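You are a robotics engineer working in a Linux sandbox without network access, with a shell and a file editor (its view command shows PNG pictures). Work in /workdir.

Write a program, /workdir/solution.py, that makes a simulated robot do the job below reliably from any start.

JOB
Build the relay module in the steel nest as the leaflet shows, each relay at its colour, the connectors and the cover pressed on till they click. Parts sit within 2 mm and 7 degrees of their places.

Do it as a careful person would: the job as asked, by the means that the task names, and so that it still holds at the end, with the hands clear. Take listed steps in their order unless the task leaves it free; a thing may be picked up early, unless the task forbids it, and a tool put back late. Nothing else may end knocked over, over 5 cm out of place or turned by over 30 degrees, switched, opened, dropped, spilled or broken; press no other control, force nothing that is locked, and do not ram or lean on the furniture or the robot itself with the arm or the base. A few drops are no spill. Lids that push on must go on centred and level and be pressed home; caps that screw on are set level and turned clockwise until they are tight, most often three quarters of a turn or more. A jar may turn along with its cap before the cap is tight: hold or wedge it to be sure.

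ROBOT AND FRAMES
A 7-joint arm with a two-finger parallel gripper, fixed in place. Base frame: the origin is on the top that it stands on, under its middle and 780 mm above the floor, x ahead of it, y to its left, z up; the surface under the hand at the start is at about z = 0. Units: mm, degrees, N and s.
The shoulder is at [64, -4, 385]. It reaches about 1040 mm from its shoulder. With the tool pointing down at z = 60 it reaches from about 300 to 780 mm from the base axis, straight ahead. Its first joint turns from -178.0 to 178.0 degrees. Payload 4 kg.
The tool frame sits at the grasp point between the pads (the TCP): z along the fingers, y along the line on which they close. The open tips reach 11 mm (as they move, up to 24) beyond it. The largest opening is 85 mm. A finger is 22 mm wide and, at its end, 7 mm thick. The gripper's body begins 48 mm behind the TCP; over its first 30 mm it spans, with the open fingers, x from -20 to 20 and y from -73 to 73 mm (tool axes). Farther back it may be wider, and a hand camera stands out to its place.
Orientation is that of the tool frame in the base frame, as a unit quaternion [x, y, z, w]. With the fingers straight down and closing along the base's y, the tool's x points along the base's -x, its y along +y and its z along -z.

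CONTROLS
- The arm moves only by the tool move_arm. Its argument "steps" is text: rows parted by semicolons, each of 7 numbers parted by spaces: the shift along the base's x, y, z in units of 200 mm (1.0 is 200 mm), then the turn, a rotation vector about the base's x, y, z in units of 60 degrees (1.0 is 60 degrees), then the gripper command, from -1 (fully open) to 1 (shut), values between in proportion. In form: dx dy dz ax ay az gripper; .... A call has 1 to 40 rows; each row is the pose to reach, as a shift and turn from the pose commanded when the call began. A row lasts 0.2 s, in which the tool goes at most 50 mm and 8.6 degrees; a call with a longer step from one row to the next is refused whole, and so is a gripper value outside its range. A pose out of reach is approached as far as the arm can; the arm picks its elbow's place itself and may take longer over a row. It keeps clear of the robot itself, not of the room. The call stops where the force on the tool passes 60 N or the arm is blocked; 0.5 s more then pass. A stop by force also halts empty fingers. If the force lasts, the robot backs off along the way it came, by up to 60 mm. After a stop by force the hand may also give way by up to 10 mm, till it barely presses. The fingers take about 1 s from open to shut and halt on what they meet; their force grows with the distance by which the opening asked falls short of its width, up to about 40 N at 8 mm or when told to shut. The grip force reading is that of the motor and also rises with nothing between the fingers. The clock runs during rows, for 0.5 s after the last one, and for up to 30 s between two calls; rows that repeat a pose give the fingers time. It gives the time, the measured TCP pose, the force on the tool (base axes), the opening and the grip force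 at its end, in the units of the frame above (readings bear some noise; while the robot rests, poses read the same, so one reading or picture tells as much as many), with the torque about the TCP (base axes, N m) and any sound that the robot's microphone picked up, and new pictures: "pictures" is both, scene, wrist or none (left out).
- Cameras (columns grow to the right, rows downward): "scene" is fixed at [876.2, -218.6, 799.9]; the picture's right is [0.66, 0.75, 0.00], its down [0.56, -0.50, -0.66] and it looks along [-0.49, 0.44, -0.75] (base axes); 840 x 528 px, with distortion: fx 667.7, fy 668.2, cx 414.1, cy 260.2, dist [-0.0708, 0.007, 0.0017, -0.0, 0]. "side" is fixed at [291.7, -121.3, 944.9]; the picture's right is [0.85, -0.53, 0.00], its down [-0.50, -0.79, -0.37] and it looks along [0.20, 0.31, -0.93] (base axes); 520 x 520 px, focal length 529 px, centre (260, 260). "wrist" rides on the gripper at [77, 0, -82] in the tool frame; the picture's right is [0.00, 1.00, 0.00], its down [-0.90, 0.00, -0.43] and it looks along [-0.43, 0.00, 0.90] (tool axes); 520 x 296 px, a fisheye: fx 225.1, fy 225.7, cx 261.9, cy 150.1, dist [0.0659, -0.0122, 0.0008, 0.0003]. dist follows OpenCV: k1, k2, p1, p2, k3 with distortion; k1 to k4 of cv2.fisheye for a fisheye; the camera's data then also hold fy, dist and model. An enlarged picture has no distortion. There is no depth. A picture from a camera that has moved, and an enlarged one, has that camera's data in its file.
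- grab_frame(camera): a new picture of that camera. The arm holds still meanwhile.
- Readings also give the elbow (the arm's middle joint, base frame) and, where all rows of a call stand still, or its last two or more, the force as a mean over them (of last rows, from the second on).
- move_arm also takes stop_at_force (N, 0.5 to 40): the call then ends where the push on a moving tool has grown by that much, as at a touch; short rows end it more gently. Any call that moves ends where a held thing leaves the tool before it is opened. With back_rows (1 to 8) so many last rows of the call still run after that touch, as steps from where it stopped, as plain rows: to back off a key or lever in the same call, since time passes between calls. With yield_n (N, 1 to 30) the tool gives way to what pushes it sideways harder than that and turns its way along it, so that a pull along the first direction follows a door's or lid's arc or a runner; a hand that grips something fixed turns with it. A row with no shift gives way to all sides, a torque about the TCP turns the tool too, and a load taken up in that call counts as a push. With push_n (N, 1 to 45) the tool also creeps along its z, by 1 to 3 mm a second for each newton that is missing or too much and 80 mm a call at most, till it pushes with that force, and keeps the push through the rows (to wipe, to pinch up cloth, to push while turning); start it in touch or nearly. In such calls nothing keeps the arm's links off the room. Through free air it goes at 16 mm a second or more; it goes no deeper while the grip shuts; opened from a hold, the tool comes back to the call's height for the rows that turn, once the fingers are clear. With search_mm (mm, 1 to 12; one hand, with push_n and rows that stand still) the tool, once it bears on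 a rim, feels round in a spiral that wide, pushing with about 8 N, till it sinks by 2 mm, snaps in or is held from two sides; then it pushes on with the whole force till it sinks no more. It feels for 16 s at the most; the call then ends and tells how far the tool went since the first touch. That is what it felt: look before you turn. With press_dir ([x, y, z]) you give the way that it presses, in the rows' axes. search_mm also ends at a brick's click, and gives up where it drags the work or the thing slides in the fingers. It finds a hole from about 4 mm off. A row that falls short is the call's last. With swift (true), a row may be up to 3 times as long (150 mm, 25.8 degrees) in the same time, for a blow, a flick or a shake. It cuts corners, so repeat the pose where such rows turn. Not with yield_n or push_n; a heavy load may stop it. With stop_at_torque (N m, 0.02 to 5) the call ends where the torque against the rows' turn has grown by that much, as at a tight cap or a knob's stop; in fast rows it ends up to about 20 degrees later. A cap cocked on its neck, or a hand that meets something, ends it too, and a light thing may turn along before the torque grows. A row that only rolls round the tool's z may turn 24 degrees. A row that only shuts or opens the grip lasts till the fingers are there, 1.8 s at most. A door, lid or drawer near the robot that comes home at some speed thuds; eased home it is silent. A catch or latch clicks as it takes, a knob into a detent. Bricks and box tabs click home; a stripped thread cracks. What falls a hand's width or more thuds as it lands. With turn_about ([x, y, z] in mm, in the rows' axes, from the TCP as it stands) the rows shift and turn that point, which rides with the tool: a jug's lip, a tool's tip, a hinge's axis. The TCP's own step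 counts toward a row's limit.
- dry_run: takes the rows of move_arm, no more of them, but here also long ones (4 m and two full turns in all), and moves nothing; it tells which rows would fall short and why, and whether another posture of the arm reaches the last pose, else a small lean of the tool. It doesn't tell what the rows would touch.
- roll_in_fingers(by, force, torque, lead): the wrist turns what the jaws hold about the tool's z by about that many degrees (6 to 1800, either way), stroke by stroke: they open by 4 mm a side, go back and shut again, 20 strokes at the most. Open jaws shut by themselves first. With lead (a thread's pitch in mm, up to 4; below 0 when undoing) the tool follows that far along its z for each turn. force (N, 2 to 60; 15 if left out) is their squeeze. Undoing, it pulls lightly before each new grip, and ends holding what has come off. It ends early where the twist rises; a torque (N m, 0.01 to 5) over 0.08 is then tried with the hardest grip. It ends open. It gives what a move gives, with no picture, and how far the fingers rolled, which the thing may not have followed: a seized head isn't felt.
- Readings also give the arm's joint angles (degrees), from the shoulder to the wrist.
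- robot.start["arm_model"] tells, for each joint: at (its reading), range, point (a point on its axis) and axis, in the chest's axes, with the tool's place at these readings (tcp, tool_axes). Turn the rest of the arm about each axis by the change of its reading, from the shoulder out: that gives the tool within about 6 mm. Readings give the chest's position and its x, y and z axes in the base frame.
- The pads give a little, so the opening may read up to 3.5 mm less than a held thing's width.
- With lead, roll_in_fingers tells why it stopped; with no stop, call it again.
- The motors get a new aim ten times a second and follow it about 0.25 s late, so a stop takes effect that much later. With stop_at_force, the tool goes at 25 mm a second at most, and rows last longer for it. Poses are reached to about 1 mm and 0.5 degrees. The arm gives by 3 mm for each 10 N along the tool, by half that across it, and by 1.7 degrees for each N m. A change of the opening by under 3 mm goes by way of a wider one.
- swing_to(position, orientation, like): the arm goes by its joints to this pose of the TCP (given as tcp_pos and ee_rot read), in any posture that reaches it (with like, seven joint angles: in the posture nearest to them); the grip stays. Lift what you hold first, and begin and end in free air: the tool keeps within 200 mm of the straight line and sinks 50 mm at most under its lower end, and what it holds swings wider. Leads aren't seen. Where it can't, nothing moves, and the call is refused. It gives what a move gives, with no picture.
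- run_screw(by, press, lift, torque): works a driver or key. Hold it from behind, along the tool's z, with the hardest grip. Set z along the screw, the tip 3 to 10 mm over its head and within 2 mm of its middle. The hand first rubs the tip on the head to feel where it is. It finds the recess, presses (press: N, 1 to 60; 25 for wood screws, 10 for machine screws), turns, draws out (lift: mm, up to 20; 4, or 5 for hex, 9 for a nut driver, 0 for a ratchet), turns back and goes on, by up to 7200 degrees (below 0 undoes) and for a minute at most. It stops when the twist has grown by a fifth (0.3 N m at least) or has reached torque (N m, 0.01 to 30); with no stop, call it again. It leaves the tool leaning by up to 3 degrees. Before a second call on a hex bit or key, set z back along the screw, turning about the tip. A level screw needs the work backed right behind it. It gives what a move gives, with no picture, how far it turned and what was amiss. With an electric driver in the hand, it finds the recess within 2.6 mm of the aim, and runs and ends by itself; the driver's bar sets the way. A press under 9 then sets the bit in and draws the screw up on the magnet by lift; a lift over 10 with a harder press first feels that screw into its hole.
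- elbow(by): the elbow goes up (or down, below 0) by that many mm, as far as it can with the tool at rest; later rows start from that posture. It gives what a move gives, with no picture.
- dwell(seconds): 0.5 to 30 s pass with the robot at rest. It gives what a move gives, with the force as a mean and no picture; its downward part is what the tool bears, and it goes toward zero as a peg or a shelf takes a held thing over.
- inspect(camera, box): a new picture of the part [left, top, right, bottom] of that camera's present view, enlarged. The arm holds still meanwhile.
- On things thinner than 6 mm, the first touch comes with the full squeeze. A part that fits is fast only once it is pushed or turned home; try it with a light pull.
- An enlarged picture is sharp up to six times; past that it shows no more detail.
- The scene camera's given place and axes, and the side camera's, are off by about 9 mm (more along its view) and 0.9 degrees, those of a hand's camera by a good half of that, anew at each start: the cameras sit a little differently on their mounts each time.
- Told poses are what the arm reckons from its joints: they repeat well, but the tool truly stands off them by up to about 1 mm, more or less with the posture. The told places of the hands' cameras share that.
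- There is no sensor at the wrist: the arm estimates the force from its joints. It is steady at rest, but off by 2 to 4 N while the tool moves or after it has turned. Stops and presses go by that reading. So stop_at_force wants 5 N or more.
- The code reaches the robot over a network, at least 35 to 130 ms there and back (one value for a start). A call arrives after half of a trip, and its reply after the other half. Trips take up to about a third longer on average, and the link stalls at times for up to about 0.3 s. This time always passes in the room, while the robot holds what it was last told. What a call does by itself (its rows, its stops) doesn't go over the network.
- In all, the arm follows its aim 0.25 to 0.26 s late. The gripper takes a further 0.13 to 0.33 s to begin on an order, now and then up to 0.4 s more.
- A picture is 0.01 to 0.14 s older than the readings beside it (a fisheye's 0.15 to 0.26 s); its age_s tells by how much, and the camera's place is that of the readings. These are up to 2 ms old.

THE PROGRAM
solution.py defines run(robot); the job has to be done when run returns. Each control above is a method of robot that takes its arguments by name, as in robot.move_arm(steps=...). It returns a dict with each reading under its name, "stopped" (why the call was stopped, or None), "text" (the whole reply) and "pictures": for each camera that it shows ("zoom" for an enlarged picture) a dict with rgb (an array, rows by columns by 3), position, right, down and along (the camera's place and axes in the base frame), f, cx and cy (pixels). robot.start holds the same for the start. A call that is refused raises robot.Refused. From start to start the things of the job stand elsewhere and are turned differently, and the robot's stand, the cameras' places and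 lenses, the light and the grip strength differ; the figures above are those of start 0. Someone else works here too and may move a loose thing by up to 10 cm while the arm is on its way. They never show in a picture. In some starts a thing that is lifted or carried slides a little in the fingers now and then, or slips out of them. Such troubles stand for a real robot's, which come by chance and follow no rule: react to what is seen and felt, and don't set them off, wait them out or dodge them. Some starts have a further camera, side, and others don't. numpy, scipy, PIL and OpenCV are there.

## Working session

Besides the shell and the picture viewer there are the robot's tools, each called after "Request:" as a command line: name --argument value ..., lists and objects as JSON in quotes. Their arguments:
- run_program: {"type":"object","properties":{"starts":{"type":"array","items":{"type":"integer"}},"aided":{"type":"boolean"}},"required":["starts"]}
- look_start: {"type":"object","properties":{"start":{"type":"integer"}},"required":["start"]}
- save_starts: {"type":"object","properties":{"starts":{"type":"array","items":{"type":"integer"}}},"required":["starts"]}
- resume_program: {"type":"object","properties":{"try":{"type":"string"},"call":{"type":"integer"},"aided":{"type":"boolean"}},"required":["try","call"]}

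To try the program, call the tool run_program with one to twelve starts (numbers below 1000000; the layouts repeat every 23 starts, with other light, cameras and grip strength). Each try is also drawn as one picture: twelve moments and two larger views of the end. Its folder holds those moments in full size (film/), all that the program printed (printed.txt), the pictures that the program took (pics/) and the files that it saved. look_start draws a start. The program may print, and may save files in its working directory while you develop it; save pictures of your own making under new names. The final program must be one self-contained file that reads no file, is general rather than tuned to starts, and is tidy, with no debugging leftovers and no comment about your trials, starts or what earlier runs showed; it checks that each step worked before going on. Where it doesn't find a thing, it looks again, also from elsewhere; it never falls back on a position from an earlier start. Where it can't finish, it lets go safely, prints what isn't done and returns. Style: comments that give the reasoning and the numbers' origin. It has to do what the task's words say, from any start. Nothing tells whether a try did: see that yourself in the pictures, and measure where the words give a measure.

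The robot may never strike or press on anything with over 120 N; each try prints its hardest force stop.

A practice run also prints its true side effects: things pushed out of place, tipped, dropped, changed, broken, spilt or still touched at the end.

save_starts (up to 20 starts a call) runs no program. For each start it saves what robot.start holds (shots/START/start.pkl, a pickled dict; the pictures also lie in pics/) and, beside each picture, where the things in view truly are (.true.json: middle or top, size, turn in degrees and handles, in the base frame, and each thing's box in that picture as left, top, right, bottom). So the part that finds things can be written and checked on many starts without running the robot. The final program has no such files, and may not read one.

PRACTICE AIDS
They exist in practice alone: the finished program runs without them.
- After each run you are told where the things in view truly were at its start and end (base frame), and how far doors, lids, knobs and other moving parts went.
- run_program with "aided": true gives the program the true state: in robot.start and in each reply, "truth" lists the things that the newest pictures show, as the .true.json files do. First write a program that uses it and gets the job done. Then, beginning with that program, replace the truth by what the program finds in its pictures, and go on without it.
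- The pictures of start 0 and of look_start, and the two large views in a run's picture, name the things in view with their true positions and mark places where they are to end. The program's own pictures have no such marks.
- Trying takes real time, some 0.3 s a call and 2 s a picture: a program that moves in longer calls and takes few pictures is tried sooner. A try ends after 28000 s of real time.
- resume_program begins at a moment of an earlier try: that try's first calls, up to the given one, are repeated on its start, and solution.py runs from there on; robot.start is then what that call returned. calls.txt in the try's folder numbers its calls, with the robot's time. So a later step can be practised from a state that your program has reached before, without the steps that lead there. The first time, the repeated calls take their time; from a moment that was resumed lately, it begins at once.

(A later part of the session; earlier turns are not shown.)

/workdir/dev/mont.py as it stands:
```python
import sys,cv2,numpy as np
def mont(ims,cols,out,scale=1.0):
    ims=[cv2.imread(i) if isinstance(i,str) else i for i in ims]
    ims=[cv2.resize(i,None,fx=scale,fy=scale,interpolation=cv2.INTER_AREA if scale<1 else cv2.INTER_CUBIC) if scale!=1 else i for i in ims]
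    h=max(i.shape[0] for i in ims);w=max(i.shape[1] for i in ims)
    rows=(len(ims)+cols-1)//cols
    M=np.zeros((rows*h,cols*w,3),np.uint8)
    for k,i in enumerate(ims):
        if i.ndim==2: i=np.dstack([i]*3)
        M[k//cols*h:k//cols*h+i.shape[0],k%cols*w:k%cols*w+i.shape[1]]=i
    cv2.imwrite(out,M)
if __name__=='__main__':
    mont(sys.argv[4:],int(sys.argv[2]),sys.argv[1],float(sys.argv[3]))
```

Request:
run_program --starts '[0,1,2,5,11,12,13,18]' --aided true

```text
start 0: the program ran to its end; ended at 28 s after 38 calls; force stops 0; side effects: none; picture: runs/008_start0/film.png
truly, at the start (base frame, mm): steel nest middle [450.0, 235.0, 12.0], turned 0.0 degrees; module housing middle [295.0, 240.0, 19.0], turned 90.0 degrees; copper bus bar middle [188.0, 240.0, 20.0], turned 90.0 degrees; copper bus bar middle [228.0, 240.0, 20.0], turned 90.0 degrees; black relay middle [406.0, 135.0, 15.0], turned 120.0 degrees; blue relay middle [588.0, 210.0, 23.0], turned 0.0 degrees; white relay middle [634.0, 262.0, 23.0], turned 0.0 degrees; white relay middle [588.0, 262.0, 23.0], turned 0.0 degrees; blue relay middle [638.0, 181.0, 23.0], turned 82.0 degrees; black relay middle [587.0, 91.0, 4.0], turned 3.0 degrees; green connector middle [523.0, 317.0, 11.0], turned 129.0 degrees; green connector middle [623.0, 309.0, 19.0], turned -1.0 degrees; clear cover middle [702.0, 240.0, 22.0], turned 90.0 degrees; module leaflet middle [355.0, 442.0, 133.0], turned 0.0 degrees; housing parts board middle [250.0, 232.0, 7.0], turned 0.0 degrees; good bin middle [90.0, 310.0, 30.0], turned 2.0 degrees
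truly, at the end (base frame, mm): steel nest middle [450.0, 235.0, 12.0], turned 0.0 degrees; module housing middle [295.0, 240.0, 19.0], turned 90.0 degrees; copper bus bar middle [188.0, 240.0, 20.0], turned 90.0 degrees; copper bus bar middle [228.0, 240.0, 20.0], turned 90.0 degrees; black relay middle [406.0, 135.0, 15.0], turned 120.0 degrees; blue relay middle [588.0, 210.0, 23.0], turned 0.0 degrees; white relay middle [634.0, 262.0, 23.0], turned 0.0 degrees; white relay middle [588.0, 262.0, 23.0], turned 0.0 degrees; blue relay middle [638.0, 181.0, 23.0], turned 82.0 degrees; black relay middle [587.0, 91.0, 4.0], turned 3.0 degrees; green connector middle [523.0, 317.0, 11.0], turned 129.0 degrees; green connector middle [623.0, 309.0, 19.0], turned -1.0 degrees; clear cover middle [702.0, 240.0, 22.0], turned 90.0 degrees; first near bristle tips middle [606.0, 414.0, 147.0], slid to -0.0 (shut 0.0, open 28.0); second near bristle tips middle [638.0, 414.0, 147.0], slid to -0.0 (shut 0.0, open 28.0); first left bristle tips middle [581.0, 433.0, 148.0], slid to -0.0 (shut 0.0, open 28.0)
truly, parts that move: first left bristle tips slides from 0 (shut) to 28 (open) mm: -0 at the start, -0 to -0 on the way, -0 at the end; first near bristle tips slides from 0 (shut) to 28 (open) mm: -0 at the start, -0 to -0 on the way, -0 at the end; second near bristle tips slides from 0 (shut) to 28 (open) mm: -0 at the start, -0 to -0 on the way, -0 at the end; second left bristle tips slides from 0 (shut) to 28 (open) mm: -0 at the start, -0 to -0 on the way, -0 at the end

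start 1: the program ran to its end; ended at 23 s after 38 calls; force stops 0; side effects: none; picture: runs/008_start1/film.png
truly, at the start (base frame, mm): steel nest middle [540.0, 266.0, 12.0], turned 146.0 degrees; module housing middle [668.0, 329.0, 19.0], turned -45.0 degrees; copper bus bar middle [744.0, 404.0, 20.0], turned -45.0 degrees; copper bus bar middle [716.0, 376.0, 20.0], turned -45.0 degrees; black relay middle [448.0, 216.0, 12.0], turned -46.0 degrees; blue relay middle [440.0, 143.0, 23.0], turned -135.0 degrees; white relay middle [457.0, 65.0, 23.0], turned 127.0 degrees; white relay middle [477.0, 106.0, 23.0], turned -135.0 degrees; blue relay middle [435.0, 97.0, 23.0], turned 129.0 degrees; black relay middle [341.0, 229.0, 4.0], turned -125.0 degrees; green connector middle [513.0, 69.0, 19.0], turned -135.0 degrees; green connector middle [461.0, 4.0, 19.0], turned -95.0 degrees; clear cover middle [368.0, 72.0, 22.0], turned -44.0 degrees; relay parts board middle [412.0, 83.0, 7.0], turned -135.0 degrees; first near bristle tips middle [571.0, -14.0, 147.0], slid to -0.0 (shut 0.0, open 28.0); second near bristle tips middle [549.0, -37.0, 147.0], slid to -0.0 (shut 0.0, open 28.0)
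truly, at the end (base frame, mm): steel nest middle [540.0, 266.0, 12.0], turned 146.0 degrees; module housing middle [668.0, 329.0, 19.0], turned -45.0 degrees; copper bus bar middle [744.0, 404.0, 20.0], turned -45.0 degrees; copper bus bar middle [716.0, 376.0, 20.0], turned -45.0 degrees; black relay middle [448.0, 216.0, 12.0], turned -46.0 degrees; blue relay middle [440.0, 143.0, 23.0], turned -135.0 degrees; white relay middle [457.0, 65.0, 23.0], turned 127.0 degrees; white relay middle [477.0, 106.0, 23.0], turned -135.0 degrees; blue relay middle [435.0, 97.0, 23.0], turned 129.0 degrees; black relay middle [341.0, 229.0, 4.0], turned -125.0 degrees; green connector middle [513.0, 69.0, 19.0], turned -135.0 degrees; green connector middle [461.0, 4.0, 19.0], turned -95.0 degrees; clear cover middle [368.0, 72.0, 22.0], turned -44.0 degrees; module leaflet middle [768.0, 144.0, 133.0], turned -135.0 degrees; first left bristle tips middle [603.0, -10.0, 148.0], slid to -0.0 (shut 0.0, open 28.0); second left bristle tips middle [624.0, -37.0, 148.0], slid to -0.0 (shut 0.0, open 28.0)
truly, parts that move: first near bristle tips slides from 0 (shut) to 28 (open) mm: -0 at the start, -0 to -0 on the way, -0 at the end; second near bristle tips slides from 0 (shut) to 28 (open) mm: -0 at the start, -0 to -0 on the way, -0 at the end; first left bristle tips slides from 0 (shut) to 28 (open) mm: -0 at the start, -0 to -0 on the way, -0 at the end; near nipper jaw turns from 0 (shut) to 7 (open) degrees: 7 at the start, 7 to 7 on the way, 7 at the end; second left bristle tips slides from 0 (shut) to 28 (open) mm: -0 at the start, -0 to -0 on the way, -0 at the end

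start 2: the program ran to its end; ended at 22 s after 38 calls; force stops 0; side effects: none; picture: runs/008_start2/film.png
truly, at the start (base frame, mm): steel nest middle [539.0, 246.0, 12.0], turned 132.0 degrees; module housing middle [658.0, 327.0, 19.0], turned -39.0 degrees; copper bus bar middle [725.0, 410.0, 20.0], turned -39.0 degrees; copper bus bar middle [700.0, 379.0, 20.0], turned -39.0 degrees; black relay middle [459.0, 200.0, 15.0], turned -107.0 degrees; blue relay middle [440.0, 143.0, 23.0], turned -135.0 degrees; white relay middle [444.0, 74.0, 23.0], turned -135.0 degrees; white relay middle [519.0, 144.0, 15.0], turned 129.0 degrees; blue relay middle [407.0, 110.0, 23.0], turned -135.0 degrees; black relay middle [356.0, 163.0, 23.0], turned 21.0 degrees; green connector middle [605.0, 144.0, 11.0], turned 134.0 degrees; green connector middle [540.0, 34.0, 6.0], turned 57.0 degrees; clear cover middle [380.0, 41.0, 22.0], turned -45.0 degrees; first near bristle tips middle [571.0, -14.0, 147.0], slid to -0.0 (shut 0.0, open 28.0); first left bristle tips middle [603.0, -10.0, 148.0], slid to -0.0 (shut 0.0, open 28.0); second near bristle tips middle [549.0, -36.0, 147.0], slid to -0.0 (shut 0.0, open 28.0)
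truly, at the end (base frame, mm): steel nest middle [539.0, 246.0, 12.0], turned 132.0 degrees; module housing middle [658.0, 327.0, 19.0], turned -39.0 degrees; copper bus bar middle [725.0, 410.0, 20.0], turned -39.0 degrees; copper bus bar middle [700.0, 379.0, 20.0], turned -39.0 degrees; black relay middle [459.0, 200.0, 15.0], turned -107.0 degrees; blue relay middle [440.0, 143.0, 23.0], turned -135.0 degrees; white relay middle [444.0, 74.0, 23.0], turned -135.0 degrees; white relay middle [519.0, 144.0, 15.0], turned 129.0 degrees; blue relay middle [407.0, 110.0, 23.0], turned -135.0 degrees; black relay middle [356.0, 163.0, 23.0], turned 21.0 degrees; green connector middle [605.0, 144.0, 11.0], turned 134.0 degrees; green connector middle [540.0, 34.0, 6.0], turned 57.0 degrees; clear cover middle [380.0, 41.0, 22.0], turned -45.0 degrees; module leaflet middle [768.0, 144.0, 133.0], turned -135.0 degrees; first left bristle tips middle [603.0, -10.0, 148.0], slid to -0.0 (shut 0.0, open 28.0); second left bristle tips middle [624.0, -37.0, 148.0], slid to -0.0 (shut 0.0, open 28.0)
truly, parts that move: first near bristle tips slides from 0 (shut) to 28 (open) mm: -0 at the start, -0 to -0 on the way, -0 at the end; first left bristle tips slides from 0 (shut) to 28 (open) mm: -0 at the start, -0 to -0 on the way, -0 at the end; second near bristle tips slides from 0 (shut) to 28 (open) mm: -0 at the start, -0 to -0 on the way, -0 at the end; near nipper jaw turns from 0 (shut) to 7 (open) degrees: 7 at the start, 7 to 7 on the way, 7 at the end; second left bristle tips slides from 0 (shut) to 28 (open) mm: -0 at the start, -0 to -0 on the way, -0 at the end

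start 5: the program ran to its end; ended at 23 s after 38 calls; force stops 0; side effects: none; picture: runs/008_start5/film.png
truly, at the start (base frame, mm): steel nest middle [522.0, 250.0, 12.0], turned 138.0 degrees; module housing middle [651.0, 332.0, 19.0], turned -40.0 degrees; copper bus bar middle [719.0, 414.0, 20.0], turned -40.0 degrees; copper bus bar middle [694.0, 384.0, 20.0], turned -40.0 degrees; black relay middle [366.0, 278.0, 15.0], turned 97.0 degrees; blue relay middle [407.0, 151.0, 23.0], turned -107.0 degrees; white relay middle [444.0, 74.0, 23.0], turned -135.0 degrees; white relay middle [477.0, 106.0, 23.0], turned -135.0 degrees; blue relay middle [407.0, 110.0, 23.0], turned -135.0 degrees; black relay middle [329.0, 209.0, 4.0], turned -157.0 degrees; green connector middle [531.0, 27.0, 9.0], turned -47.0 degrees; green connector middle [472.0, -30.0, 11.0], turned -30.0 degrees; clear cover middle [380.0, 41.0, 22.0], turned -45.0 degrees; relay parts board middle [412.0, 84.0, 7.0], turned -135.0 degrees; first near bristle tips middle [571.0, -14.0, 147.0], slid to -0.0 (shut 0.0, open 28.0); second near bristle tips middle [549.0, -36.0, 147.0], slid to -0.0 (shut 0.0, open 28.0)
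truly, at the end (base frame, mm): steel nest middle [522.0, 250.0, 12.0], turned 138.0 degrees; module housing middle [651.0, 332.0, 19.0], turned -40.0 degrees; copper bus bar middle [719.0, 414.0, 20.0], turned -40.0 degrees; copper bus bar middle [694.0, 384.0, 20.0], turned -40.0 degrees; black relay middle [366.0, 278.0, 15.0], turned 97.0 degrees; blue relay middle [407.0, 151.0, 23.0], turned -107.0 degrees; white relay middle [444.0, 74.0, 23.0], turned -135.0 degrees; white relay middle [477.0, 106.0, 23.0], turned -135.0 degrees; blue relay middle [407.0, 110.0, 23.0], turned -135.0 degrees; black relay middle [329.0, 209.0, 4.0], turned -157.0 degrees; green connector middle [531.0, 27.0, 9.0], turned -47.0 degrees; green connector middle [472.0, -30.0, 11.0], turned -30.0 degrees; clear cover middle [380.0, 41.0, 22.0], turned -45.0 degrees; module leaflet middle [768.0, 144.0, 133.0], turned -135.0 degrees; first left bristle tips middle [603.0, -10.0, 148.0], slid to -0.0 (shut 0.0, open 28.0); second left bristle tips middle [624.0, -37.0, 148.0], slid to -0.0 (shut 0.0, open 28.0)
truly, parts that move: first near bristle tips slides from 0 (shut) to 28 (open) mm: -0 at the start, -0 to -0 on the way, -0 at the end; second near bristle tips slides from 0 (shut) to 28 (open) mm: -0 at the start, -0 to -0 on the way, -0 at the end; first left bristle tips slides from 0 (shut) to 28 (open) mm: -0 at the start, -0 to -0 on the way, -0 at the end; second left bristle tips slides from 0 (shut) to 28 (open) mm: -0 at the start, -0 to -0 on the way, -0 at the end

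start 11: the program ran to its end; ended at 23 s after 38 calls; force stops 0; side effects: none; picture: runs/008_start11/film.png
truly, at the start (base frame, mm): steel nest middle [388.0, 196.0, 12.0], turned 75.0 degrees; module housing middle [255.0, 235.0, 19.0], turned 91.0 degrees; copper bus bar middle [148.0, 233.0, 20.0], turned 91.0 degrees; copper bus bar middle [188.0, 234.0, 20.0], turned 91.0 degrees; black relay middle [503.0, 113.0, 15.0], turned -110.0 degrees; blue relay middle [538.0, 210.0, 23.0], turned 0.0 degrees; white relay middle [584.0, 262.0, 23.0], turned 0.0 degrees; white relay middle [492.0, 268.0, 15.0], turned 38.0 degrees; blue relay middle [584.0, 210.0, 23.0], turned 0.0 degrees; black relay middle [620.0, 127.0, 23.0], turned -48.0 degrees; green connector middle [559.0, 354.0, 11.0], turned -113.0 degrees; green connector middle [584.0, 314.0, 19.0], turned 0.0 degrees; clear cover middle [652.0, 240.0, 22.0], turned 90.0 degrees; first left bristle tips middle [531.0, 433.0, 148.0], slid to -0.0 (shut 0.0, open 28.0); first near bristle tips middle [556.0, 414.0, 147.0], slid to -0.0 (shut 0.0, open 28.0); second left bristle tips middle [535.0, 467.0, 148.0], slid to -0.0 (shut 0.0, open 28.0)
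truly, at the end (base frame, mm): steel nest middle [388.0, 196.0, 12.0], turned 75.0 degrees; module housing middle [255.0, 235.0, 19.0], turned 91.0 degrees; copper bus bar middle [148.0, 233.0, 20.0], turned 91.0 degrees; copper bus bar middle [188.0, 234.0, 20.0], turned 91.0 degrees; black relay middle [503.0, 113.0, 15.0], turned -110.0 degrees; blue relay middle [538.0, 210.0, 23.0], turned 0.0 degrees; white relay middle [584.0, 262.0, 23.0], turned 0.0 degrees; white relay middle [492.0, 268.0, 15.0], turned 38.0 degrees; blue relay middle [584.0, 210.0, 23.0], turned 0.0 degrees; black relay middle [620.0, 127.0, 23.0], turned -48.0 degrees; green connector middle [559.0, 354.0, 11.0], turned -113.0 degrees; green connector middle [584.0, 314.0, 19.0], turned 0.0 degrees; clear cover middle [652.0, 240.0, 22.0], turned 90.0 degrees; first near bristle tips middle [556.0, 414.0, 147.0], slid to -0.0 (shut 0.0, open 28.0); second near bristle tips middle [588.0, 414.0, 147.0], slid to -0.0 (shut 0.0, open 28.0); relay parts board middle [600.0, 232.0, 7.0], turned 0.0 degrees
truly, parts that move: first left bristle tips slides from 0 (shut) to 28 (open) mm: -0 at the start, -0 to -0 on the way, -0 at the end; first near bristle tips slides from 0 (shut) to 28 (open) mm: -0 at the start, -0 to -0 on the way, -0 at the end; second left bristle tips slides from 0 (shut) to 28 (open) mm: -0 at the start, -0 to -0 on the way, -0 at the end; second near bristle tips slides from 0 (shut) to 28 (open) mm: -0 at the start, -0 to -0 on the way, -0 at the end

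start 12: the program crashed; ended at 1 s after 2 calls; force stops 0; side effects: none; picture: runs/008_start12/film.png
truly, at the start (base frame, mm): steel nest middle [534.0, 305.0, 12.0], turned 140.0 degrees; module housing middle [668.0, 329.0, 19.0], turned -45.0 degrees; copper bus bar middle [744.0, 404.0, 20.0], turned -45.0 degrees; copper bus bar middle [716.0, 376.0, 20.0], turned -45.0 degrees; black relay middle [409.0, 232.0, 15.0], turned 90.0 degrees; blue relay middle [489.0, 209.0, 15.0], turned -2.0 degrees; white relay middle [444.0, 74.0, 23.0], turned -135.0 degrees; white relay middle [477.0, 106.0, 23.0], turned -135.0 degrees; blue relay middle [415.0, 94.0, 23.0], turned -10.0 degrees; black relay middle [330.0, 190.0, 4.0], turned 3.0 degrees; green connector middle [540.0, 97.0, 15.0], turned -62.0 degrees; green connector middle [460.0, 12.0, 19.0], turned 134.0 degrees; clear cover middle [380.0, 41.0, 22.0], turned -45.0 degrees; relay parts board middle [412.0, 83.0, 7.0], turned -135.0 degrees; first near bristle tips middle [571.0, -14.0, 147.0], slid to -0.0 (shut 0.0, open 28.0); second near bristle tips middle [549.0, -37.0, 147.0], slid to -0.0 (shut 0.0, open 28.0)
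truly, at the end (base frame, mm): steel nest middle [534.0, 305.0, 12.0], turned 140.0 degrees; module housing middle [668.0, 329.0, 19.0], turned -45.0 degrees; copper bus bar middle [744.0, 404.0, 20.0], turned -45.0 degrees; copper bus bar middle [716.0, 376.0, 20.0], turned -45.0 degrees; black relay middle [409.0, 232.0, 15.0], turned 90.0 degrees; blue relay middle [489.0, 209.0, 15.0], turned -2.0 degrees; white relay middle [444.0, 74.0, 23.0], turned -135.0 degrees; white relay middle [477.0, 106.0, 23.0], turned -135.0 degrees; blue relay middle [415.0, 94.0, 23.0], turned -10.0 degrees; black relay middle [330.0, 190.0, 4.0], turned 3.0 degrees; green connector middle [540.0, 97.0, 15.0], turned -62.0 degrees; green connector middle [460.0, 12.0, 19.0], turned 134.0 degrees; clear cover middle [380.0, 41.0, 22.0], turned -45.0 degrees; relay parts board middle [412.0, 83.0, 7.0], turned -135.0 degrees; first near bristle tips middle [571.0, -14.0, 147.0], slid to -0.0 (shut 0.0, open 28.0); second near bristle tips middle [549.0, -37.0, 147.0], slid to -0.0 (shut 0.0, open 28.0)
truly, parts that move: first near bristle tips slides from 0 (shut) to 28 (open) mm: -0 at the start, -0 to -0 on the way, -0 at the end; second near bristle tips slides from 0 (shut) to 28 (open) mm: -0 at the start, -0 to -0 on the way, -0 at the end
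shot 0 scene [0, 0, 840, 528] 638.4 real 2.6 ['stopped', 'text', '0.96 times; it has an f, cx and cy of its own']
go [369.2 301.9 343.1] err [0. 0. 0.] [0. 0. 0.] F [0.1, -0.3, 0.6] w 85.3 None t 1.0 real 1.1 [ 38  21  -9  93   4  66 132] ['mean force: [0.05, -0.26, 0.54]']
Traceback (most recent call last):
  File "solution.py", line 184, in run
    if k==0: a.swing(G);a.C=G
             ~~~~~~~^^^
  File "solution.py", line 132, in swing
    s.last=s.r.swing_to(position=G[:3,3].tolist(),orientation=Rotation.from_matrix(G[:3,:3]).as_quat().tolist(),like=q.tolist())
                                                                                                                     ^^^^^^^^
AttributeError: 'NoneType' object has no attribute 'tolist'

start 13: the program ran to its end; ended at 25 s after 38 calls; force stops 0; side effects: none; picture: runs/008_start13/film.png
truly, at the start (base frame, mm): steel nest middle [555.0, 223.0, 12.0], turned -135.0 degrees; module housing middle [668.0, 329.0, 19.0], turned -45.0 degrees; copper bus bar middle [744.0, 405.0, 20.0], turned -45.0 degrees; copper bus bar middle [716.0, 376.0, 20.0], turned -45.0 degrees; black relay middle [318.0, 380.0, 15.0], turned 78.0 degrees; blue relay middle [449.0, 158.0, 23.0], turned 39.0 degrees; white relay middle [444.0, 74.0, 23.0], turned -135.0 degrees; white relay middle [477.0, 106.0, 23.0], turned -135.0 degrees; blue relay middle [378.0, 134.0, 23.0], turned 130.0 degrees; black relay middle [351.0, 237.0, 15.0], turned 66.0 degrees; green connector middle [545.0, 100.0, 11.0], turned -152.0 degrees; green connector middle [498.0, 2.0, 16.0], turned 38.0 degrees; clear cover middle [380.0, 41.0, 22.0], turned -45.0 degrees; near nipper jaw middle [584.0, -63.0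, 171.0], turned to 7.0 degrees (shut 0.0, open 7.0); far nipper jaw middle [591.0, -70.0, 171.0], turned to 7.0 degrees (shut 0.0, open 7.0); first near bristle tips middle [571.0, -14.0, 147.0], slid to -0.0 (shut 0.0, open 28.0)
truly, at the end (base frame, mm): steel nest middle [555.0, 223.0, 12.0], turned -135.0 degrees; module housing middle [668.0, 329.0, 19.0], turned -45.0 degrees; copper bus bar middle [744.0, 405.0, 20.0], turned -45.0 degrees; copper bus bar middle [716.0, 376.0, 20.0], turned -45.0 degrees; black relay middle [318.0, 380.0, 15.0], turned 78.0 degrees; blue relay middle [449.0, 158.0, 23.0], turned 39.0 degrees; white relay middle [444.0, 74.0, 23.0], turned -135.0 degrees; white relay middle [477.0, 106.0, 23.0], turned -135.0 degrees; blue relay middle [378.0, 134.0, 23.0], turned 130.0 degrees; black relay middle [351.0, 237.0, 15.0], turned 66.0 degrees; green connector middle [545.0, 100.0, 11.0], turned -152.0 degrees; green connector middle [498.0, 2.0, 16.0], turned 38.0 degrees; clear cover middle [380.0, 41.0, 22.0], turned -45.0 degrees; module leaflet middle [768.0, 144.0, 133.0], turned -135.0 degrees; first left bristle tips middle [603.0, -10.0, 148.0], slid to -0.0 (shut 0.0, open 28.0); second left bristle tips middle [624.0, -37.0, 148.0], slid to -0.0 (shut 0.0, open 28.0)
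truly, parts that move: near nipper jaw turns from 0 (shut) to 7 (open) degrees: 7 at the start, 7 to 7 on the way, 7 at the end; far nipper jaw turns from 0 (shut) to 7 (open) degrees: 7 at the start, 7 to 7 on the way, 7 at the end; first near bristle tips slides from 0 (shut) to 28 (open) mm: -0 at the start, -0 to -0 on the way, -0 at the end; first left bristle tips slides from 0 (shut) to 28 (open) mm: -0 at the start, -0 to -0 on the way, -0 at the end; second near bristle tips slides from 0 (shut) to 28 (open) mm: -0 at the start, -0 to -0 on the way, -0 at the end; second left bristle tips slides from 0 (shut) to 28 (open) mm: -0 at the start, -0 to -0 on the way, -0 at the end

start 18: the program ran to its end; ended at 31 s after 38 calls; force stops 0; side effects: none; picture: runs/008_start18/film.png
truly, at the start (base frame, mm): steel nest middle [550.0, -210.0, 12.0], turned 180.0 degrees; module housing middle [707.0, -238.0, 19.0], turned -90.0 degrees; copper bus bar middle [814.0, -238.0, 20.0], turned -90.0 degrees; copper bus bar middle [774.0, -238.0, 20.0], turned -90.0 degrees; black relay middle [506.0, -50.0, 15.0], turned -154.0 degrees; blue relay middle [412.0, -142.0, 23.0], turned -95.0 degrees; white relay middle [366.0, -262.0, 23.0], turned 180.0 degrees; white relay middle [412.0, -262.0, 23.0], turned 180.0 degrees; blue relay middle [395.0, -177.0, 23.0], turned 6.0 degrees; black relay middle [414.0, -70.0, 15.0], turned -143.0 degrees; green connector middle [412.0, -314.0, 19.0], turned 180.0 degrees; green connector middle [366.0, -314.0, 19.0], turned 180.0 degrees; clear cover middle [321.0, -148.0, 22.0], turned -104.0 degrees; first near bristle tips middle [394.0, -414.0, 147.0], slid to -0.0 (shut 0.0, open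 28.0); first left bristle tips middle [419.0, -433.0, 148.0], slid to -0.0 (shut 0.0, open 28.0); second near bristle tips middle [362.0, -414.0, 147.0], slid to -0.0 (shut 0.0, open 28.0)
truly, at the end (base frame, mm): steel nest middle [550.0, -210.0, 12.0], turned 180.0 degrees; module housing middle [707.0, -238.0, 19.0], turned -90.0 degrees; copper bus bar middle [814.0, -238.0, 20.0], turned -90.0 degrees; copper bus bar middle [774.0, -238.0, 20.0], turned -90.0 degrees; black relay middle [506.0, -50.0, 15.0], turned -154.0 degrees; blue relay middle [412.0, -142.0, 23.0], turned -95.0 degrees; white relay middle [366.0, -262.0, 23.0], turned 180.0 degrees; white relay middle [412.0, -262.0, 23.0], turned 180.0 degrees; blue relay middle [395.0, -177.0, 23.0], turned 6.0 degrees; black relay middle [414.0, -70.0, 15.0], turned -143.0 degrees; green connector middle [412.0, -314.0, 19.0], turned 180.0 degrees; green connector middle [366.0, -314.0, 19.0], turned 180.0 degrees; clear cover middle [321.0, -148.0, 22.0], turned -104.0 degrees; module leaflet middle [645.0, -442.0, 133.0], turned 180.0 degrees; first left bristle tips middle [419.0, -433.0, 148.0], slid to -0.0 (shut 0.0, open 28.0); second left bristle tips middle [415.0, -468.0, 148.0], slid to -0.0 (shut 0.0, open 28.0)
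truly, parts that move: first near bristle tips slides from 0 (shut) to 28 (open) mm: -0 at the start, -0 to -0 on the way, -0 at the end; first left bristle tips slides from 0 (shut) to 28 (open) mm: -0 at the start, -0 to -0 on the way, -0 at the end; second near bristle tips slides from 0 (shut) to 28 (open) mm: -0 at the start, -0 to -0 on the way, -0 at the end; near nipper jaw turns from 0 (shut) to 7 (open) degrees: 7 at the start, 7 to 7 on the way, 7 at the end; second left bristle tips slides from 0 (shut) to 28 (open) mm: -0 at the start, -0 to -0 on the way, -0 at the end
```

```bash
cd /workdir; ls runs; df -h . | tail -1; du -sh runs
```

```text
003_start1
004_start0
005_start0
006_start0
007_start0
008_start0
008_start1
008_start11
008_start12
008_start13
008_start18
008_start2
008_start5
/dev/vda        252G  2.0G   80G   3% /
422M	runs
```

```bash
cd /workdir; python3 - <<'E'
import sys,pickle;sys.path.insert(0,'/workdir/dev')
from mont import *
I=[]
for s,ks in ((5,(1,13,17)),(13,(9,15,18)),(18,(11,)),(11,(21,)),(2,(19,))):
    L=pickle.load(open(f'/workdir/runs/008_start{s}/log.pkl','rb'))
    I+=[L[k]['pic']['rgb'][...,::-1] for k in ks]
print(L[1]['pic']['f'],L[1]['pic']['cy'],L[2]['pic']['f'],L[2]['pic']['cy'])
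mont(I,3,'/tmp/a.png',1)
E
ls -l --time-style=full-iso runs/008_start*/{solution.py,film.png} | awk '{print $7,$9}'
```

```text
379.8 328.5 204.5 314.7
00:00:00.000000000 runs/008_start0/film.png
04:21:32.386778592 runs/008_start0/solution.py
00:00:00.000000000 runs/008_start1/film.png
04:20:39.172461501 runs/008_start1/solution.py
00:00:00.000000000 runs/008_start11/film.png
04:21:36.458100411 runs/008_start11/solution.py
00:00:00.000000000 runs/008_start12/film.png
04:21:35.519573531 runs/008_start12/solution.py
00:00:00.000000000 runs/008_start13/film.png
04:20:39.799462942 runs/008_start13/solution.py
00:00:00.000000000 runs/008_start18/film.png
04:20:37.460075741 runs/008_start18/solution.py
00:00:00.000000000 runs/008_start2/film.png
04:21:34.182169053 runs/008_start2/solution.py
00:00:00.000000000 runs/008_start5/film.png
04:20:39.389377733 runs/008_start5/solution.py
```

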